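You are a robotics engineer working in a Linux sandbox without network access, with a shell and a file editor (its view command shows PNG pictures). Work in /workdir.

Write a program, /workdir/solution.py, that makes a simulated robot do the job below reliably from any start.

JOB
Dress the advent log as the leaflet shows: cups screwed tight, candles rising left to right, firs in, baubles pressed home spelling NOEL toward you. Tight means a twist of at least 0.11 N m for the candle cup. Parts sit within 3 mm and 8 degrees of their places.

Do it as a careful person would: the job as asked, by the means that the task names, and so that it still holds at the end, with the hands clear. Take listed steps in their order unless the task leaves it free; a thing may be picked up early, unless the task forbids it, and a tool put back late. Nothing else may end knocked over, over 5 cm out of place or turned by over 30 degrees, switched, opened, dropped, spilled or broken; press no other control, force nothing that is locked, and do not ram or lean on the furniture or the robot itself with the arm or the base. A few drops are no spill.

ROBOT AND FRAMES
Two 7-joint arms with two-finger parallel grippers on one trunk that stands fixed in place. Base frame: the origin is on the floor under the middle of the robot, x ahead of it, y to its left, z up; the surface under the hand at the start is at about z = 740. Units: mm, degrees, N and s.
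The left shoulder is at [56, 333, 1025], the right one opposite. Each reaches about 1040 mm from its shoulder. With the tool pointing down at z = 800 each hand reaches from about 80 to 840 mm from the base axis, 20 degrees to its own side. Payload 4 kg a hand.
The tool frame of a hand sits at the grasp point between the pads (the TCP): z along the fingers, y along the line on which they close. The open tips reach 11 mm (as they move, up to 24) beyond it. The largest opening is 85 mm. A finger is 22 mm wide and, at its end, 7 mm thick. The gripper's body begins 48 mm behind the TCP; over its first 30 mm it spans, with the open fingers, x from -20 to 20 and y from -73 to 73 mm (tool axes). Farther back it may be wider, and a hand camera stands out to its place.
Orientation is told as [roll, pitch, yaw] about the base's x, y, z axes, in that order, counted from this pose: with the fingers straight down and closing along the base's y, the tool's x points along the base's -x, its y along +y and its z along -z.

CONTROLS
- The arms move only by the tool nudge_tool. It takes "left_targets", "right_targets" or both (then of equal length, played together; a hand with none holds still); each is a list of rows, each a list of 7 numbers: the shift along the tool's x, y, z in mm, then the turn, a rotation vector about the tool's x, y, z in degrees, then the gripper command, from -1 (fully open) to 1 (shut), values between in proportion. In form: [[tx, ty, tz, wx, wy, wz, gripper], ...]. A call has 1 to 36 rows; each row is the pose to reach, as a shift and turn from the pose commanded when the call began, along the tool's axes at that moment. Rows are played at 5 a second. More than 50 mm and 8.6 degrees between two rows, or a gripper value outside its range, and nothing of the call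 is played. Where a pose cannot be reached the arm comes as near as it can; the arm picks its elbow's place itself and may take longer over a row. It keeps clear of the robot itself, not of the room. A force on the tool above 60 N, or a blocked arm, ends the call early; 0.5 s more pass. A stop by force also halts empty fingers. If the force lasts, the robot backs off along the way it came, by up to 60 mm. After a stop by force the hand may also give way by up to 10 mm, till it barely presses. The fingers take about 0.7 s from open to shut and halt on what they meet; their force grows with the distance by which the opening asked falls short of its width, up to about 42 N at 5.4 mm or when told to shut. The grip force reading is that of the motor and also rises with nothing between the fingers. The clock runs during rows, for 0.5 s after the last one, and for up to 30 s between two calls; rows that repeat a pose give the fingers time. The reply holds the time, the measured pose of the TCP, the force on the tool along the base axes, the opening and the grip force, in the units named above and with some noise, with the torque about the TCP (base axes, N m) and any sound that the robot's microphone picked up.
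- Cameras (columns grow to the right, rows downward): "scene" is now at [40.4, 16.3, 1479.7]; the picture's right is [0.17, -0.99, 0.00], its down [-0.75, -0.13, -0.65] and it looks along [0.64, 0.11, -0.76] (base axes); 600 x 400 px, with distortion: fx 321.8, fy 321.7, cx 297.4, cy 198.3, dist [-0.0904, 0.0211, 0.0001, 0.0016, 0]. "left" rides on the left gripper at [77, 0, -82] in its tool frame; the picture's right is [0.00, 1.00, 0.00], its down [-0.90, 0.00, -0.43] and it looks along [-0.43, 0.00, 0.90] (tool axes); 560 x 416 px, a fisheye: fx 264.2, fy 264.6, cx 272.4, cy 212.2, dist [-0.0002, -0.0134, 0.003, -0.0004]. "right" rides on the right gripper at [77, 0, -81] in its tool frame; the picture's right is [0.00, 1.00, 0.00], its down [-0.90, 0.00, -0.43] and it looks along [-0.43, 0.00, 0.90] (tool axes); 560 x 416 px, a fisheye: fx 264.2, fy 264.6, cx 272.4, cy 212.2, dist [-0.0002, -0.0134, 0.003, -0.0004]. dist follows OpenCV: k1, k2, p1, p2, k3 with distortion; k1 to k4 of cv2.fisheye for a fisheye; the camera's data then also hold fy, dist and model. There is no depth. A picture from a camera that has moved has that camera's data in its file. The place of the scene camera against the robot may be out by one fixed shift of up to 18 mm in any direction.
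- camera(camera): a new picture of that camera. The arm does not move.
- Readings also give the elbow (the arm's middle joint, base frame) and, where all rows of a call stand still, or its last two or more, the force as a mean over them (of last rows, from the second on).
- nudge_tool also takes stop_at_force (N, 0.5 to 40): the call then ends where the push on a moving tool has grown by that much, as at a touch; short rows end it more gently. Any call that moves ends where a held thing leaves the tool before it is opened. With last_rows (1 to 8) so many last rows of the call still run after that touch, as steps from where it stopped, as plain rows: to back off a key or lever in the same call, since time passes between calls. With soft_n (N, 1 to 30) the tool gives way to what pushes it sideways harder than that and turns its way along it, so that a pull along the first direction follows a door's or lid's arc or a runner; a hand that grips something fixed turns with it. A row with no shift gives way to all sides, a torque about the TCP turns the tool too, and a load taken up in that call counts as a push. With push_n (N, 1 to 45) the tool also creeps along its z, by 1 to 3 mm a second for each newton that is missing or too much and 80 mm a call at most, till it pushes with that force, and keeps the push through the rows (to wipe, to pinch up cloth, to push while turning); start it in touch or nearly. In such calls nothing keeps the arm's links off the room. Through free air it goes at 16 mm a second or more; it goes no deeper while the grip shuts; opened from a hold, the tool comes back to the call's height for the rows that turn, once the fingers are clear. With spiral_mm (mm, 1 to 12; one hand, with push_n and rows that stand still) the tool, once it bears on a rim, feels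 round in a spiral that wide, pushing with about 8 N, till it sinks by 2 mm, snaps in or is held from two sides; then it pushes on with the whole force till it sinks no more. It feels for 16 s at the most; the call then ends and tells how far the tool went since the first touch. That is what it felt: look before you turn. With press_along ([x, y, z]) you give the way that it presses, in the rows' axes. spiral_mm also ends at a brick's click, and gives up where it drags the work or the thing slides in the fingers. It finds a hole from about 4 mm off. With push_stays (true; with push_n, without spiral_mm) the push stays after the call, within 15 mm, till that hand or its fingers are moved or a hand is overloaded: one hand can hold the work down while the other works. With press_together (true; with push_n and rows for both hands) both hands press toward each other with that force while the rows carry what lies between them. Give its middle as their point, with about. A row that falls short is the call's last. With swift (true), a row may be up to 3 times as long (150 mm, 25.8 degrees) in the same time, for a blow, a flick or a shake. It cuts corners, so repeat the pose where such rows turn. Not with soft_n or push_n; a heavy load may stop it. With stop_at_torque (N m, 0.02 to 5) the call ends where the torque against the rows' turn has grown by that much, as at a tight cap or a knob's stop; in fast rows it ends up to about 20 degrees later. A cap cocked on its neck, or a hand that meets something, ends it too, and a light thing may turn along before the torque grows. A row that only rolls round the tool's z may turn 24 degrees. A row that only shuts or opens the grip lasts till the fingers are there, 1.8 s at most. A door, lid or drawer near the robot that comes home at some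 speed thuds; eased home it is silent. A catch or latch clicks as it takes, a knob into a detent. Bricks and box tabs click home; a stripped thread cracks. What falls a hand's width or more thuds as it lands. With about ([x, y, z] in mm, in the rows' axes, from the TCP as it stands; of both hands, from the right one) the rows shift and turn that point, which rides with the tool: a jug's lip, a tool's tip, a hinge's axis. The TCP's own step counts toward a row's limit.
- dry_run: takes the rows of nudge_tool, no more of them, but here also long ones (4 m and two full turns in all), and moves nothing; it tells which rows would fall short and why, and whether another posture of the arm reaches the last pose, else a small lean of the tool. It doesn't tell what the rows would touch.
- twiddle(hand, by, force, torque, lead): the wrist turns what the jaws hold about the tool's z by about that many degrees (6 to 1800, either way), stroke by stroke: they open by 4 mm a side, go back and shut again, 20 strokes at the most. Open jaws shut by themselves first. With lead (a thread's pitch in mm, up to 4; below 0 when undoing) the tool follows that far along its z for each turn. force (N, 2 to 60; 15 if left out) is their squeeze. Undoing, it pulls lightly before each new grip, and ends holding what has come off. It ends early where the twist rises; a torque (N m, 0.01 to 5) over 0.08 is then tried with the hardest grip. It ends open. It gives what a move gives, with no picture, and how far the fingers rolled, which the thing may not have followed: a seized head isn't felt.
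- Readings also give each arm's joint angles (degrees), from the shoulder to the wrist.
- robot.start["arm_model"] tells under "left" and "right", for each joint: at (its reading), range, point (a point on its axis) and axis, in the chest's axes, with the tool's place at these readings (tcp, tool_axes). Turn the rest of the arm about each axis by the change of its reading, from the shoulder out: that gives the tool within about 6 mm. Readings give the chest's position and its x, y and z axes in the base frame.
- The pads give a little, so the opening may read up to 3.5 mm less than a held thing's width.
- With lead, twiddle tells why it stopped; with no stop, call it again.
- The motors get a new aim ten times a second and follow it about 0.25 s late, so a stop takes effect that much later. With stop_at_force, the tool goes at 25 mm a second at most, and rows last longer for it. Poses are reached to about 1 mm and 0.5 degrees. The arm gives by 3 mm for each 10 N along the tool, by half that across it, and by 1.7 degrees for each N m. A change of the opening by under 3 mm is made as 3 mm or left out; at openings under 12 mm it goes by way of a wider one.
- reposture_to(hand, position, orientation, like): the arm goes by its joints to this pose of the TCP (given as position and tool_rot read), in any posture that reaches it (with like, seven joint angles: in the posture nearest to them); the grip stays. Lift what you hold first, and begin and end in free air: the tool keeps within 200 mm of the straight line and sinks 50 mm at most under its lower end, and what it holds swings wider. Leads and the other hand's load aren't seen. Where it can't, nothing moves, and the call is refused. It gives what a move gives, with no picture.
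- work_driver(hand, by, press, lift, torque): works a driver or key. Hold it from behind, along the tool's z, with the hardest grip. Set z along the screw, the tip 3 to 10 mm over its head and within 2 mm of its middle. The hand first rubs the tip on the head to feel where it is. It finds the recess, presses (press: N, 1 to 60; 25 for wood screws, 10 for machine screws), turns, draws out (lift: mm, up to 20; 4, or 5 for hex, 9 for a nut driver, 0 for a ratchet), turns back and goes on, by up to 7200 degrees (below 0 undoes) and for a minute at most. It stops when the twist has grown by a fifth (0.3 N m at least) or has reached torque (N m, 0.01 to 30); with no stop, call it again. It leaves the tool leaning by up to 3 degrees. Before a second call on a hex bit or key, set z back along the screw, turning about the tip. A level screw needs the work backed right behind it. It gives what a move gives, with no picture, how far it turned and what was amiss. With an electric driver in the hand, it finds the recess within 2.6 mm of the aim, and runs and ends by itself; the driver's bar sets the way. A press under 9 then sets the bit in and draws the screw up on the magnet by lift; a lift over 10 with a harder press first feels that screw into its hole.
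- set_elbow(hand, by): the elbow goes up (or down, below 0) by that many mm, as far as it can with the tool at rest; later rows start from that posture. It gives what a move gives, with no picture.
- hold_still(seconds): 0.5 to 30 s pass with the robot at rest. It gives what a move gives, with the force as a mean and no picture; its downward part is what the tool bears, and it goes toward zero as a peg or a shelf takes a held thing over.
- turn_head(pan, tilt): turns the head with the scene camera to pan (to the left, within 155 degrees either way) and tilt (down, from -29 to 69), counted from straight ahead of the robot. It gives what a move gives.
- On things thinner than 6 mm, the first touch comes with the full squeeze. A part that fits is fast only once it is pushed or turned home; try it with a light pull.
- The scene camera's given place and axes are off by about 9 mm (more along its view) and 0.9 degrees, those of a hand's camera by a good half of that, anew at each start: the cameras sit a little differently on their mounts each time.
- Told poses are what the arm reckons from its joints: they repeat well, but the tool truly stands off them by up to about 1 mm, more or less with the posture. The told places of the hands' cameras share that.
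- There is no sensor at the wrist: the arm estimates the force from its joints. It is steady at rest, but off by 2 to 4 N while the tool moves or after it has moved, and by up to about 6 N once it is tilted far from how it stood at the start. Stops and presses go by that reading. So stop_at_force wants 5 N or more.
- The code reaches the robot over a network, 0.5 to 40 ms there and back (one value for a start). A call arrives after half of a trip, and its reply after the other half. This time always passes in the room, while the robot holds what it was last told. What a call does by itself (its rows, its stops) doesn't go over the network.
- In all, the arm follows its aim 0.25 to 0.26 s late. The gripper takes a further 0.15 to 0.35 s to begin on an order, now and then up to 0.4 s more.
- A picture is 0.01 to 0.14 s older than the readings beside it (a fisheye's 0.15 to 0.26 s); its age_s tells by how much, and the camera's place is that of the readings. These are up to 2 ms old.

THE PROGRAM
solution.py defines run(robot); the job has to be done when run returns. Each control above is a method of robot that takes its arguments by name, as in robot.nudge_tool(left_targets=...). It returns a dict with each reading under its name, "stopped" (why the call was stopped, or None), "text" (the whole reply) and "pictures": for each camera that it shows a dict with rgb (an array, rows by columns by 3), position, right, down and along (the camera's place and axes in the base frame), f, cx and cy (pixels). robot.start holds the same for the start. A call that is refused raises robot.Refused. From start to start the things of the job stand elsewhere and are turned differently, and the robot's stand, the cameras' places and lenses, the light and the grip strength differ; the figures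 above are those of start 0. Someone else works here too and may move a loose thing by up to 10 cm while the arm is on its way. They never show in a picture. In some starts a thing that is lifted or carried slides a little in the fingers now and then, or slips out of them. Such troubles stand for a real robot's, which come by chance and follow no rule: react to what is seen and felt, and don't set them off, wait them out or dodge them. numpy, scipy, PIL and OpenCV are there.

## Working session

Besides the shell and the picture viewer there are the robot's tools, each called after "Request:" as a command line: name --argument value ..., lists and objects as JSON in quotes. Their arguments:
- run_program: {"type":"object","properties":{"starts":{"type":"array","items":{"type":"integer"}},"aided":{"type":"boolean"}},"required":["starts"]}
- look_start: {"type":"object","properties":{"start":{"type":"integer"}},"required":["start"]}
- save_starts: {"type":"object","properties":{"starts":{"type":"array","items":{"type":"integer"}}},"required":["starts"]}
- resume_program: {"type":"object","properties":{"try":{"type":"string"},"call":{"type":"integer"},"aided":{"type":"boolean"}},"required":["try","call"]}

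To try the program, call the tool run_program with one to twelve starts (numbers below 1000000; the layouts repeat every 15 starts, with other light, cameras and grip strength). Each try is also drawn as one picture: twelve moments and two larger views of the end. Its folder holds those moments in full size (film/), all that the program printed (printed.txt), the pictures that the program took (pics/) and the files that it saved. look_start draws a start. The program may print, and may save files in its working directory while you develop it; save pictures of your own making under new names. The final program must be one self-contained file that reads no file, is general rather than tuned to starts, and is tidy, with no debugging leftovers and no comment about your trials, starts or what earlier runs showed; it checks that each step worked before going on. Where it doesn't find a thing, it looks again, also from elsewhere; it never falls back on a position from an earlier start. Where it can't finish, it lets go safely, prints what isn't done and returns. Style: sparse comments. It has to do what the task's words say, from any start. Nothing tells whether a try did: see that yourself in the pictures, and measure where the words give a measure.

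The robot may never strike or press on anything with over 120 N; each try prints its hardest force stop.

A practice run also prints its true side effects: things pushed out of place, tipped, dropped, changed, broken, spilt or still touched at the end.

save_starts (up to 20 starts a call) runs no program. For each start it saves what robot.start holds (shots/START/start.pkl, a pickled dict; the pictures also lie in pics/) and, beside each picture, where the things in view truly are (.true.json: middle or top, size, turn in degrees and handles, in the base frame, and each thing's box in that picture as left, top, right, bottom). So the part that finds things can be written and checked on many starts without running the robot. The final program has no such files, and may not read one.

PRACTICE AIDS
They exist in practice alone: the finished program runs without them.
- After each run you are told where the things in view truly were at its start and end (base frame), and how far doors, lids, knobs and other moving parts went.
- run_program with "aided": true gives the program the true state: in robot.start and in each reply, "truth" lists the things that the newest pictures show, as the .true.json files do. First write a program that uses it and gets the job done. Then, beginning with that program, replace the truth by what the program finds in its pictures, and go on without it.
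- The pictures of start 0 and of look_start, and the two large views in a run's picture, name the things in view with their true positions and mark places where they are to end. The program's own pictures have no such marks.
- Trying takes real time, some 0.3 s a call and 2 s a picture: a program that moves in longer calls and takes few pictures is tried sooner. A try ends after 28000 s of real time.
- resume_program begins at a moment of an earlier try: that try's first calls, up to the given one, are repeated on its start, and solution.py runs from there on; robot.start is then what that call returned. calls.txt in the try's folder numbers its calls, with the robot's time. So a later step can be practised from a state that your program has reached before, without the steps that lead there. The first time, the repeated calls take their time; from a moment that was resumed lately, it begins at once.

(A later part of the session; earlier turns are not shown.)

```bash
cd /workdir/dev && wc -l p*.py dbg.py && cat p8_job.py
```

```text
    94 p1_geo.py
   193 p2_arm.py
   124 p3_view.py
   163 p4_boards.py
   505 p5_things.py
   268 p6_table.py
   179 p7_hand.py
   600 p8_job.py
    80 dbg.py
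  2206 total


# ---------------------------------------------------------------- the job

# Where to try for a hole: x is the way in which a part can have slid between the pads.
POKES = [np.zeros(3), *(1.3 * heading(np.arange(0.0, 360.0, 60.0))),
         *(vec(side * far, 0, 0) for far in (2.6, 4.0, 5.5) for side in (1, -1)),
         *(2.6 * heading(a) for a in range(0, 360, 30) if a % 180)]


class Job:
    ATTEMPTS = 6

    def __init__(self, robot):
        self.link, self.table = Link(robot), Table()
        self.left, self.right = self.hands = [Hand(self.link, name, self.table) for name in ('left', 'right')]
        self.views, self.mishap = [], None

    def other(self, hand):
        return self.left if hand is self.right else self.right

    def use(self, hand):
        self.other(hand).park()
        return hand

    def hand_for(self, thing):
        return self.right if isinstance(thing, (Cup, Candle)) else self.left

    def hand_near(self, thing):
        """The hand whose job a part is, unless the part lies too far over on the other side."""
        hand = self.hand_for(thing)
        over = hand.side * thing.middle[1] < 0 and not hand.reaches(thing.middle + 60 * UP, tool(-hand.side * 100))
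        return self.other(hand) if over else hand

    # ---- looking

    def overview(self):
        for hand in self.hands:
            hand.park()
        self.views = [hand.look() for hand in self.hands]
        return self.views

    def survey(self):
        self.table.read(self.overview())

    def find_log(self):
        self.overview()
        for views in self.vantages(vec(600, 0, TABLE)):
            self.table.find_boards(views)
            if self.table.log:
                return self.calibrate([(20, 15, 290), (55, 10, 230), (90, 15, 210), (35, 30, 220)])
        raise Trouble('the log is not in sight')

    def calibrate(self, angles):
        for hand in self.hands:
            self.use(hand).calibrate(angles)

    def follow(self, hand, view, board, spot):
        """Looks for a board in a hand's picture; returns how far a spot of it had moved."""
        before = board.place(spot)
        if self.table.track(board, view, spot) is None:
            self.table.find_boards([view, self.other(hand).look()])
            self.table.track(board, view, spot)
        return norm(board.place(spot) - before)

    def measure(self, thing, views):
        if not thing.find_again(views, self.table.solids([thing])):
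            raise Trouble(f'the {thing.name} is no longer where it was seen')

    def vantages(self, near):
        """The pictures of the survey, then closer ones of one region of the table after the other."""
        yield self.views
        regions = [vec(x, y, TABLE) for x in (400, 660) for y in (-340, -110, 110, 340)]
        for spot in sorted(regions, key=lambda spot: norm(spot - near)):
            hand = self.use(self.left if spot[1] > 0 else self.right)
            yield [hand.peer(spot, -hand.side * 50, -5, 300)]

    def find(self, model):
        """A loose part like the model, and close pictures of it; after a mishap, the part nearest to that."""
        table, tried = self.table, []
        near = self.hand_for(model).shoulder if self.mishap is None else self.mishap
        for views in self.vantages(near):
            guesses = table.like(model)
            if self.mishap is not None or not guesses:
                guesses = guesses + table.strays(views, model)
            for thing in sorted(guesses, key=lambda thing: norm(thing.middle - near))[:5]:
                if all(norm((thing.middle - old)[:2]) > 25 for old in tried):
                    tried.append(thing.middle)
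                    table.forget(thing)
                    table.things.append(thing)
                    with contextlib.suppress(Trouble):
                        return thing, self.study(thing)
                    table.forget(thing)
        raise Trouble(f'no {model.name} for this place is in sight')

    def study(self, thing):
        """Measures a loose part from close by, however it lies; returns the pictures that it took."""
        hand, table = self.use(self.hand_near(thing)), self.table
        if thing.holder:
            yaw = azimuth(thing.front) + (140 if isinstance(thing, Candle) else 190)
            views = [hand.peer(thing.point(thing.length - 28), yaw, 24, 88 + thing.length)]
            if thing.holder == PickRack.name:
                table.track(table.pick_rack, views[0])
            if thing.find_again(views, table.solids([thing])):
                return views
            thing.sink(0).holder = None
        views = [hand.peer(thing.middle, -hand.side * 40, -18, 170)]
        if isinstance(thing, Bauble):
            self.measure(thing, views)
            thing.find_pin(views + self.views)
        else:
            self.examine(hand, thing, views)
        table.find_clutter(self.views + views)
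        return views

    def examine(self, hand, thing, views):
        """Works out how a stray cup, candle or fir lies, from a picture from above and three from the sides."""
        hidden = self.table.solids([thing])
        centre = thing.centre_in(views, thing.point(10), hidden)
        views += [hand.peer(centre + 15 * UP, -hand.side * yaw, 22, 190) for yaw in (100, 25, -45)]
        if not thing.search(views, thing.centre_in(views, centre, hidden), hidden):
            raise Trouble(f'that is no {thing.name}')
        thing.rest_on(self.table.floor()[cell_of(thing.middle)])
        if isinstance(thing, Candle):
            thing.R = stance(thing.axis, vec(-0.1, 0, 1))
        if isinstance(thing, Cup):
            if thing.axis @ (UP if abs(thing.axis[2]) > 0.5 else hand.shoulder - thing.middle) < 0:
                thing.flip()
            end = views[0] if thing.standing else hand.peer(thing.middle, azimuth(thing.axis) + 180, 30, 160)
            if not thing.find_again([end], hidden) or not thing.hollow(end):
                thing.flip()

    # ---- gripping

    def first_clear(self, hand, thing, poses, give=0.0, opening=None):
        """The first of the poses that the hand reaches, and can come down to without touching anything else."""
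        heights, poses = self.table.heights([thing]), hand.within_arm(poses, give)
        for margin in (5, 3, 1):
            grown = ndimage.maximum_filter(heights, margin)
            for p, R in poses:
                if hand.headroom(p, R, opening or thing.span(p, R) + thing.SPARE, grown) > 1.2:
                    return p, R
        return None

    def pick(self, hand, thing, grips, views):
        """Hovers over a part, measures it again from there, and lifts it by the first good one of its grips."""
        for _ in range(3):
            grip = self.first_clear(self.use(hand), thing, grips(), thing.GIVE)
            if grip is None:
                raise Trouble(f'the {thing.name} cannot be gripped where it is')
            p, R = grip
            hand.opening = thing.span(p, R) + thing.SPARE
            hand.go(hand.within_reach(p + 62 * UP, R), R)
            if thing.span(p, R) != Fir.width:
                self.measure(thing, [hand.look(), *views])
            alike = [(q, S) for q, S in hand.within_arm(grips(), thing.GIVE)
                     if norm(rotvec_of(R.T @ S)) < 9 and norm(q - p) < 12]
            grip = self.first_clear(hand, thing, alike)
            if grip:
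                p, R = grip
                hand.move(hand.within_reach(p + 36 * UP, R), R, rest=0)
                hand.grasp(thing, p, R)
                if not hand.shift(26 * UP, step=9.0, rest=0):
                    raise Trouble(f'the {thing.name} did not come up')
                return
        raise Trouble(f'the {thing.name} does not stay where it was seen')

    def take(self, thing, views):
        """Picks a part up so that it can be set upright, and returns the hand; if it lies badly it is laid anew."""
        for _ in range(4):
            hand = self.hand_near(thing) if isinstance(thing, Fir) else self.hand_for(thing)
            if self.first_clear(hand, thing, thing.grips(), thing.GIVE):
                self.pick(hand, thing, thing.grips, views)
                return hand
            self.set_aside(thing, views)
            views = self.study(thing)
        raise Trouble(f'the {thing.name} cannot be laid so that it can be taken')

    def set_aside(self, thing, views, avoid=False):
        hand = self.hand_near(thing)
        if not self.first_clear(hand, thing, thing.loose_grips(), thing.GIVE):
            hand = self.other(hand)
        self.pick(hand, thing, thing.loose_grips, views)
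        self.put_down(hand, avoid)

    def put_down(self, hand, avoid=False):
        """Sets the held part on a free place, if it lies with its top outward; the other hand's goes to the middle."""
        thing, rest, owner = hand.carried(), hand.resting(), self.hand_for(hand.held)
        spot = self.table.free_spot(vec(425, hand.side * 335) if hand is owner else vec(370, 0), 65, avoid)
        first = yaw_of(hand.aim[1]) if rest[2, 2] > 0.9 else owner.side * 90 - azimuth(rest[:, 2])
        body, foot = ((points - thing.middle) @ thing.R for points in (thing.body(), thing.foot))
        poses = []
        for R in (turn([0, 0, yaw]) @ R for R in (rest, tool(0) @ hand.hold[1]) for yaw in by_nearness(first)):
            poses.append(hand.placing(spot + R @ foot + (2 - (body @ R[2]).min()) * UP, R))
        pose = self.first_clear(hand, thing, poses, opening=hand.gap + 12)
        if pose is None:
            raise Trouble(f'there is no way to put the {thing.name} down')
        p, R = pose
        hand.go(p + 14 * UP, R, rest=0)
        hand.check_grip()
        hand.move(p - 8 * UP, step=2.0, stop_at_force=6, rest=0)
        thing.holder = None
        self.table.things.append(hand.carried())
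        hand.let_go(12)

    def hand_over(self, giver):
        """Passes a fir that is held by its edges to the other hand, which takes it by its faces."""
        taker = self.other(giver)
        upper = -np.sign(giver.hold[1][2, 0])
        for x, slope, yaw in itertools.product((400, 450, 350, 500), (45, 35, 55), (0, 180)):
            tip, foot = turn([taker.side * (slope - 90), 0, 0]), vec(x, -25 * taker.side, 935)
            give = giver.placing(foot, tip @ turn([0, 0, -90 * taker.side * upper]))
            p, R = foot + 72 * tip[:, 2], tip @ tool(yaw)
            if giver.reaches(*give) and taker.reaches(p, R) and taker.reaches(p - 60 * R[:, 2], R):
                break
        else:
            raise Trouble('the fir cannot be passed to the other hand')
        giver.go(*give)
        taker.opening = Fir.width + Fir.SPARE + 6
        taker.go(p - 60 * R[:, 2], R)
        giver.check_grip()
        fir = giver.carried()
        taker.grasp(fir, fir.point(72), R)
        giver.let_go()
        return self.use(taker)

    # ---- the log

    def bring_log(self):
        table = self.table
        for _ in range(8):
            self.survey()
            between = np.mean([board.pose[1] for board in table.boards[1:]] or [0])
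            route = table.log_route(vec(490, np.clip(between, -40, 60)))
            if norm(route[-1, :2] - table.log.pose[:2]) < 30 and abs(wrap(table.log.yaw + 90)) < 3:
                return
            swept = np.min([Log(*pose).clearance(GRID) for pose in route], 0)
            swept = np.minimum(swept, Log(*route[-1]).clearance(GRID) - 14)
            for thing in [t for t in table.things if not t.holder and swept[cell_of(t.body())].min() < 16]:
                doubtful = isinstance(thing, Bauble) or self.mishap is not None
                self.set_aside(thing, self.study(thing) if doubtful else [], swept < 12)
            for hand in self.hands:
                hand.park()
            self.drag_log(route)
        raise Trouble('the log does not come to its place')

    def plan_drag(self, route):
        """A pinch of an outer stud for each hand, and how many poses of the route the two can follow."""
        def ways(hand, stud):
            found = []
            for yaw, lean in itertools.product(range(0, 360, 20), (8, -8, 20, -20)):
                poses, roll = [], None
                for pose in route:
                    poses.append(Log(*pose).pinch(stud, yaw, lean))
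                    q = hand.posture(*poses[-1])
                    if q is None or (roll is not None and abs(q[6] - roll) > 70):
                        poses.pop()
                        break
                    roll = q[6]
                found.append(((stud, yaw, lean), [hand.balls(*pose, 24) for pose in poses]))
            return [way for way in found if len(way[1]) > 1 and hand.reaches(*hover(hand, way[0]))]

        def hover(hand, pinch):
            p, R = self.table.log.pinch(*pinch)
            return hand.within_reach(p + 60 * UP, R), R

        best = (0, None, 0)
        for studs in itertools.permutations((Log.studs[0], Log.studs[3])):
            uncrossed = [np.subtract(*Log(*pose).place(studs)[:, 1]) > -45 for pose in route]
            for (left, a), (right, b) in itertools.product(*map(ways, self.hands, studs)):
                room = np.minimum.accumulate([apart(*pair) * ok for *pair, ok in zip(a, b, uncrossed)] + [-1.0])
                count = int(np.argmax(room < 4))
                score = count + min(room[count - 1], 45) / 15 - (abs(left[2]) + abs(right[2])) / 20
                best = max(best, (score, (left, right), count), key=lambda entry: entry[0])
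        if best[2] < min(len(route), 4):
            raise Trouble('the studs of the log are out of reach')
        return best[1:]

    def drag_log(self, route):
        """Slides the log by its outer studs, as far along the route as the arms go."""
        log = self.table.log
        pinches, count = self.plan_drag(route)
        for hand, pinch in zip(self.hands, pinches):
            p, R = log.pinch(*pinch)
            hand.opening = 26
            hand.go(hand.within_reach(p + 60 * UP, R), R)
            if self.follow(hand, hand.look(), log, pinch[0]) > 12:
                return self.release_log()
            p, R = log.pinch(*pinch)
            hand.move(p + 16 * UP, R, rest=0)
            hand.close_on(p, R, 5.5)
        route = route[:count] + log.pose - route[0]
        route = np.array([np.interp(np.arange(0, count - 0.9, 0.5), range(count), column) for column in route.T]).T
        for first in range(0, len(route), 30):
            spins = [(turn([0, 0, pose[2] - log.yaw]), at_height(pose, 0)) for pose in route[first:first + 30]]
            ways = [[(to + spin @ (hand.aim[0] - at_height(log.pose, 0)), spin @ hand.aim[1]) for spin, to in spins]
                    for hand in self.hands]
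            rows = {f'{hand.name}_targets': hand.rows(way) for hand, way in zip(self.hands, ways)}
            stopped = self.link.call('nudge_tool', **rows)['stopped']
            for hand, way in zip(self.hands, ways):
                hand.aim = hand.pose() if stopped else way[-1]
            reached = np.argmin([norm(p - self.left.aim[0]) for p, _ in ways[0]]) if stopped else len(spins) - 1
            self.table.move_board(log, route[first + reached])
            if stopped:
                break
        self.release_log()

    def release_log(self):
        for hand in self.hands:
            if hand.gap < 15:
                hand.open_to(24)
        for hand in self.hands:
            if hand.aim[0][2] < Log.top + 60:
                hand.move(hand.within_reach(hand.aim[0] + 45 * UP, hand.aim[1]), rest=0)

    # ---- putting parts into their seats

    def seated_pose(self, hand, seat, turns):
        heights = self.table.heights()
        for R in turns():
            pose = hand.placing(seat.foot, R)
            if hand.reaches(*pose) and hand.headroom(*pose, hand.gap + 8, heights) > 0:
                return pose
        raise Trouble(f'the {hand.held.name} cannot be brought to its place')

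    def offer(self, hand, seat, turns):
        """Carries the held part to over its seat, and measures where the seat is and how the part is held."""
        for _ in range(3):
            p, R = self.seated_pose(hand, seat, turns)
            hand.go(hand.within_reach(p + (seat.depth + 32) * UP, R), R)
            hand.check_grip()
            view = hand.look()
            if self.follow(hand, view, seat.board, seat.spot) < 6:
                break
        thing, R = hand.carried(), hand.pose()[1]
        alike = [solid for other in self.table.everything() if other.name == thing.name for solid in other.bulk()]
        seen = thing.copy().refit(view, R, alike)
        slid = (seen.foot - thing.foot) @ R[:, 2]
        if 2.5 < abs(slid) < 15:
            thing.foot = thing.foot + slid * R[:, 2]
        if seat.board is self.table.log and isinstance(thing, (Candle, Bauble)):
            seen.foot = thing.foot + ((seen.foot - thing.foot) @ R[:, 1]) * R[:, 1]
            seen.read_front([view])
            thing.R = seen.R
        hand.attach(thing)

    def feel_in(self, hand, seat, turns):
        """Lowers the part at the seat and, while it meets the rim, at points around it; True once it is in."""
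        def entered():
            return hand.carried().foot[2] - seat.foot[2] < 0.4 * seat.depth

        p, R = self.seated_pose(hand, seat, turns)
        hand.lower(p + (seat.depth + 14) * UP, R)
        for poke in POKES:
            start = p + turn([0, 0, yaw_of(R)]) @ poke + (seat.depth + 3.5) * UP
            if hand.move(start, R, step=4.0, stop_at_force=9):
                hand.settle(start, R, 0.6)
            hand.move(at_height(hand.aim[0], p[2] - 8), step=2.0, stop_at_force=6, rest=0)
            if not entered():
                hand.press(10)
            hand.check_grip()
            if entered():
                return True
            hand.shift(5 * UP, rest=0)
        return False

    def insert(self, hand, seat, turns):
        self.offer(hand, seat, turns)
        if not self.feel_in(hand, seat, turns):
            raise Trouble(f'the {hand.held.name} does not go in')

    def leave(self, hand, seat):
        thing = hand.carried()
        thing.foot, thing.R, thing.holder = seat.foot, stance(UP, thing.front), seat.board.name
        hand.let_go()
        return thing.sink(seat.depth)

    def frontward(self):
        """Orientations of a part on the log, from facing the front to facing away."""
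        return [turn([0, 0, aside]) @ facing(self.table.log) for aside in by_nearness(0)]

    def twist(self, hand, thing, angle):
        """Turns a standing part about its axis, by as much of the angle as there is room for."""
        top, opening = thing.point(thing.length - 13), thing.width + 11
        heights = ndimage.maximum_filter(self.table.heights([thing]), 3)
        for sweep, lean in itertools.product((angle, angle / 2, angle / 4), (0, 15)):
            for start in by_nearness(-sweep / 2):
                poses = [(top, tool(yaw, lean)) for yaw in np.linspace(start, start + sweep, 2 + int(abs(sweep) / 8))]
                if all(hand.headroom(*pose, opening, heights) > 2 and hand.reaches(*pose) for pose in poses):
                    hand.opening = opening
                    hand.go(hand.within_reach(top + 45 * UP, poses[0][1]), poses[0][1])
                    hand.close_on(*poses[0], thing.width)
                    hand.play(poses[1:], rest=2)
                    hand.let_go()
                    return thing.rotate(turn([0, 0, sweep]), thing.foot)
        raise Trouble(f'there is no room to turn the {thing.name}')

    def face_on(self, hand, thing, yaw):
        return hand.peer(thing.point(thing.length - 25), yaw + 180, 28, 150)

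    def turn_to_front(self, hand, thing, yaw, within, view):
        """Twists a standing part where it is, till its letter or numeral is seen to face a way."""
        for _ in range(12):
            off = wrap(azimuth(thing.front) - yaw) if thing.read_front([view]) > thing.LEGIBLE else 95.0
            if abs(off) < within:
                return view
            self.twist(hand, thing, -off)
            view = self.face_on(hand, thing, yaw)
            self.measure(thing, [view])
        raise Trouble(f'the front of the {thing.name} is not found')

    # ---- the parts

    def fit_cup(self, seat, index):
        model = Cup(seat.board.place(seat.spot))
        cups = self.table.like(model)
        if cups and self.mishap is None:
            hand = self.take(min(cups, key=lambda cup: norm(cup.middle - self.right.shoulder)), [])
        else:
            hand = self.take(*self.find(model))
        self.insert(hand, seat, lambda: map(hand.upright, by_nearness(-30)))
        p, R = at_height(hand.carried().foot, seat.foot[2] + 27.5), tool(yaw_of(hand.aim[1]))
        hand.held = None
        if hand.off(p, R) > 1.5:
            hand.open_to(44)
            hand.move(p, R)
        self.screw(hand)
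        hand.let_go(4)
        model.foot, model.holder = seat.board.place(seat.spot), seat.board.name
        return model

    def screw(self, hand):
        """Turns a cup down till it is tight; one that binds long before it can be down is started again."""
        total = 0.0
        for _ in range(8):
            turned, tight = hand.twiddle(1440, 0.2)
            total += turned
            if tight and total > 600:
                return
            if tight:
                hand.twiddle(-total - 60, 0.4)
                total = 0.0
            elif total > 3000:
                break
        raise Trouble('the cup does not get tight')

    def fit_candle(self, seat, index):
        hand = self.take(*self.find(Candle(seat.foot, length=Candle.LENGTHS[index])))
        self.insert(hand, seat, self.frontward)
        hand.press(8)
        return self.leave(hand, seat)

    def fit_fir(self, seat, index):
        def turns():
            both = [facing(seat.board), turn([0, 0, 180]) @ facing(seat.board)]
            return sorted(both, key=lambda R: abs(wrap(yaw_of(R @ hand.hold[1].T) - (90 if index else -90))))

        hand = self.take(*self.find(Fir(seat.foot)))
        if hand.width != Fir.width:
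            hand = self.hand_over(hand)
        self.insert(hand, seat, turns)
        hand.press(14)
        return self.leave(hand, seat)

    def stand_in_rack(self, hand):
        """Stands a bauble that was taken lying in a free hole of the rack."""
        table = self.table
        if not table.pick_rack:
            raise Trouble('the rack is not in sight')
        heights = ndimage.maximum_filter(table.heights(), 5)
        seats = [Seat(table.pick_rack, hole, 0, 14) for hole in PickRack.holes]
        free = [seat for seat in seats if all(norm((t.foot - seat.foot)[:2]) > 30 for t in table.things)]
        for yaw, seat in itertools.product(by_nearness(90), free):
            pose = hand.placing(seat.foot, hand.upright(yaw))
            if hand.reaches(*pose) and hand.headroom(*pose, 56, heights) > 5:
                self.insert(hand, seat, lambda: map(hand.upright, by_nearness(yaw)))
                return table.things.append(self.leave(hand, seat))
        raise Trouble('no hole of the rack can be reached')

    def push_home(self, hand, ball):
        """Presses on a bauble with the shut fingertips, harder each time, till it snaps in."""
        poses = [(ball.point(ball.length + 24), tool(yaw)) for yaw in by_nearness(0)]
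        pose = self.first_clear(hand, ball, poses, 8, opening=5)
        if pose is None:
            raise Trouble('there is no room to press the bauble home')
        snaps, hand.opening = self.link.snaps, 0.0
        hand.go(pose[0] + 14 * UP, pose[1])
        hand.shift(-22 * UP, step=2.0, stop_at_force=6, rest=0)
        for force in (25, 36, 45, 45):
            if self.link.snaps == snaps:
                hand.press(force)
        hand.shift(40 * UP, step=14.0)

    def fit_bauble(self, seat, index):
        hand, table = self.left, self.table
        ball, views = self.find(Bauble(seat.foot, 'NOEL'[index]))
        if norm(ball.foot - seat.foot) < 10 and ball.holder:
            self.push_home(hand, ball)
            table.forget(ball)
            return ball
        if not ball.holder:
            self.stand_in_rack(self.take(ball, views))
            views = [self.face_on(hand, ball, 190)]
            self.measure(ball, views)
        self.turn_to_front(hand, ball, 190, 25, views[0])
        self.take(ball, [])
        snaps = self.link.snaps
        self.insert(hand, seat, self.frontward)
        for force in (20, 32):
            if self.link.snaps == snaps:
                hand.press(force)
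        self.leave(hand, seat)
        if self.link.snaps == snaps:
            self.push_home(hand, ball)
        return ball

    def inspect(self, thing, seat):
        """Looks that a part stands in its seat, and turns its letter or numeral to the front."""
        hand, yaw = self.use(self.hand_for(thing)), seat.board.yaw - 90
        for aside in (0, 30, -30):
            if aside > 0:
                self.table.find_boards(self.overview())
            view = self.face_on(hand, thing, yaw + aside)
            self.table.track(seat.board, view, seat.spot)
            thing.foot = seat.foot
            if thing.find_again([view], self.table.solids([thing])) and norm(thing.foot - seat.foot) < 4.5:
                if not isinstance(thing, Fir):
                    self.turn_to_front(hand, thing, seat.board.yaw - 90, 4.5, view)
                thing.foot = seat.foot
                return
        self.table.forget(thing)
        self.mishap = seat.foot
        raise Trouble(f'the {thing.name} does not stand in its place')

    def dress(self, name, index):
        table = self.table
        seat = table.log.seat(name, index)
        if name == 'candle' and ('cup', index) not in table.fitted:
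            raise Trouble('its cup is missing')
        if (name, index) not in table.fitted:
            self.survey()
            fit = {'cup': self.fit_cup, 'candle': self.fit_candle, 'fir': self.fit_fir, 'bauble': self.fit_bauble}[name]
            thing = fit(seat, index)
            table.fitted[name, index], self.mishap = thing, None
        if name != 'cup':
            self.inspect(table.fitted[name, index], seat)

    # ---- the order of things

    def recover(self):
        """Frees the hands after a mishap; what one of them still holds is set down."""
        for hand in self.hands:
            hand.aim = hand.pose()
            if hand.held or hand.aim[0][2] < 860:
                self.mishap = hand.aim[0]
        for hand in sorted(self.hands, key=lambda hand: bool(hand.held)):
            with contextlib.suppress(Trouble):
                if hand.held:
                    hand.shift(30 * UP, step=10.0, rest=2)
                    hand.check_grip()
                    self.put_down(hand)
                    self.mishap = hand.aim[0]
            with contextlib.suppress(Trouble):
                if hand.held and hand.holds():
                    hand.shift(-300 * UP, step=5.0, stop_at_force=7)
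                if hand.gap < 80:
                    hand.let_go(12)
                hand.held = None
                hand.park()

    def attempt(self, title, step, *arguments):
        for _ in range(self.ATTEMPTS):
            try:
                step(*arguments)
                return True
            except Trouble as trouble:
                print(f'{title}: {trouble}')
                self.recover()
        return False

    def dress_all(self):
        """Goes through the leaflet's steps; returns the titles of those that are not done."""
        lying = {ball.letter for ball in self.table.things if isinstance(ball, Bauble) and not ball.holder}
        steps = [('cup', (0, 1, 2, 3)), ('candle', (3, 2, 1, 0)), ('fir', (1, 0)),
                 ('bauble', sorted(range(4), key=lambda i: 'NOEL'[i] in lying))]
        return [f'{name} {i + 1}' for name, order in steps for i in order
                if not self.attempt(f'{name} {i + 1}', self.dress, name, i)]

    def run(self):
        undone = ['everything']
        if self.attempt('finding the log', self.find_log) and self.attempt('placing the log', self.bring_log):
            self.attempt('looking at the log', self.calibrate, [(-25, 0, 150), (45, 5, 260), (125, 0, 160)])
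            self.dress_all()
            undone = self.dress_all()
        self.attempt('clearing the hands', self.overview)
        print(f'Not done: {", ".join(undone)}' if undone else 'The log is dressed.')


def run(robot):
    Job(robot).run()
```

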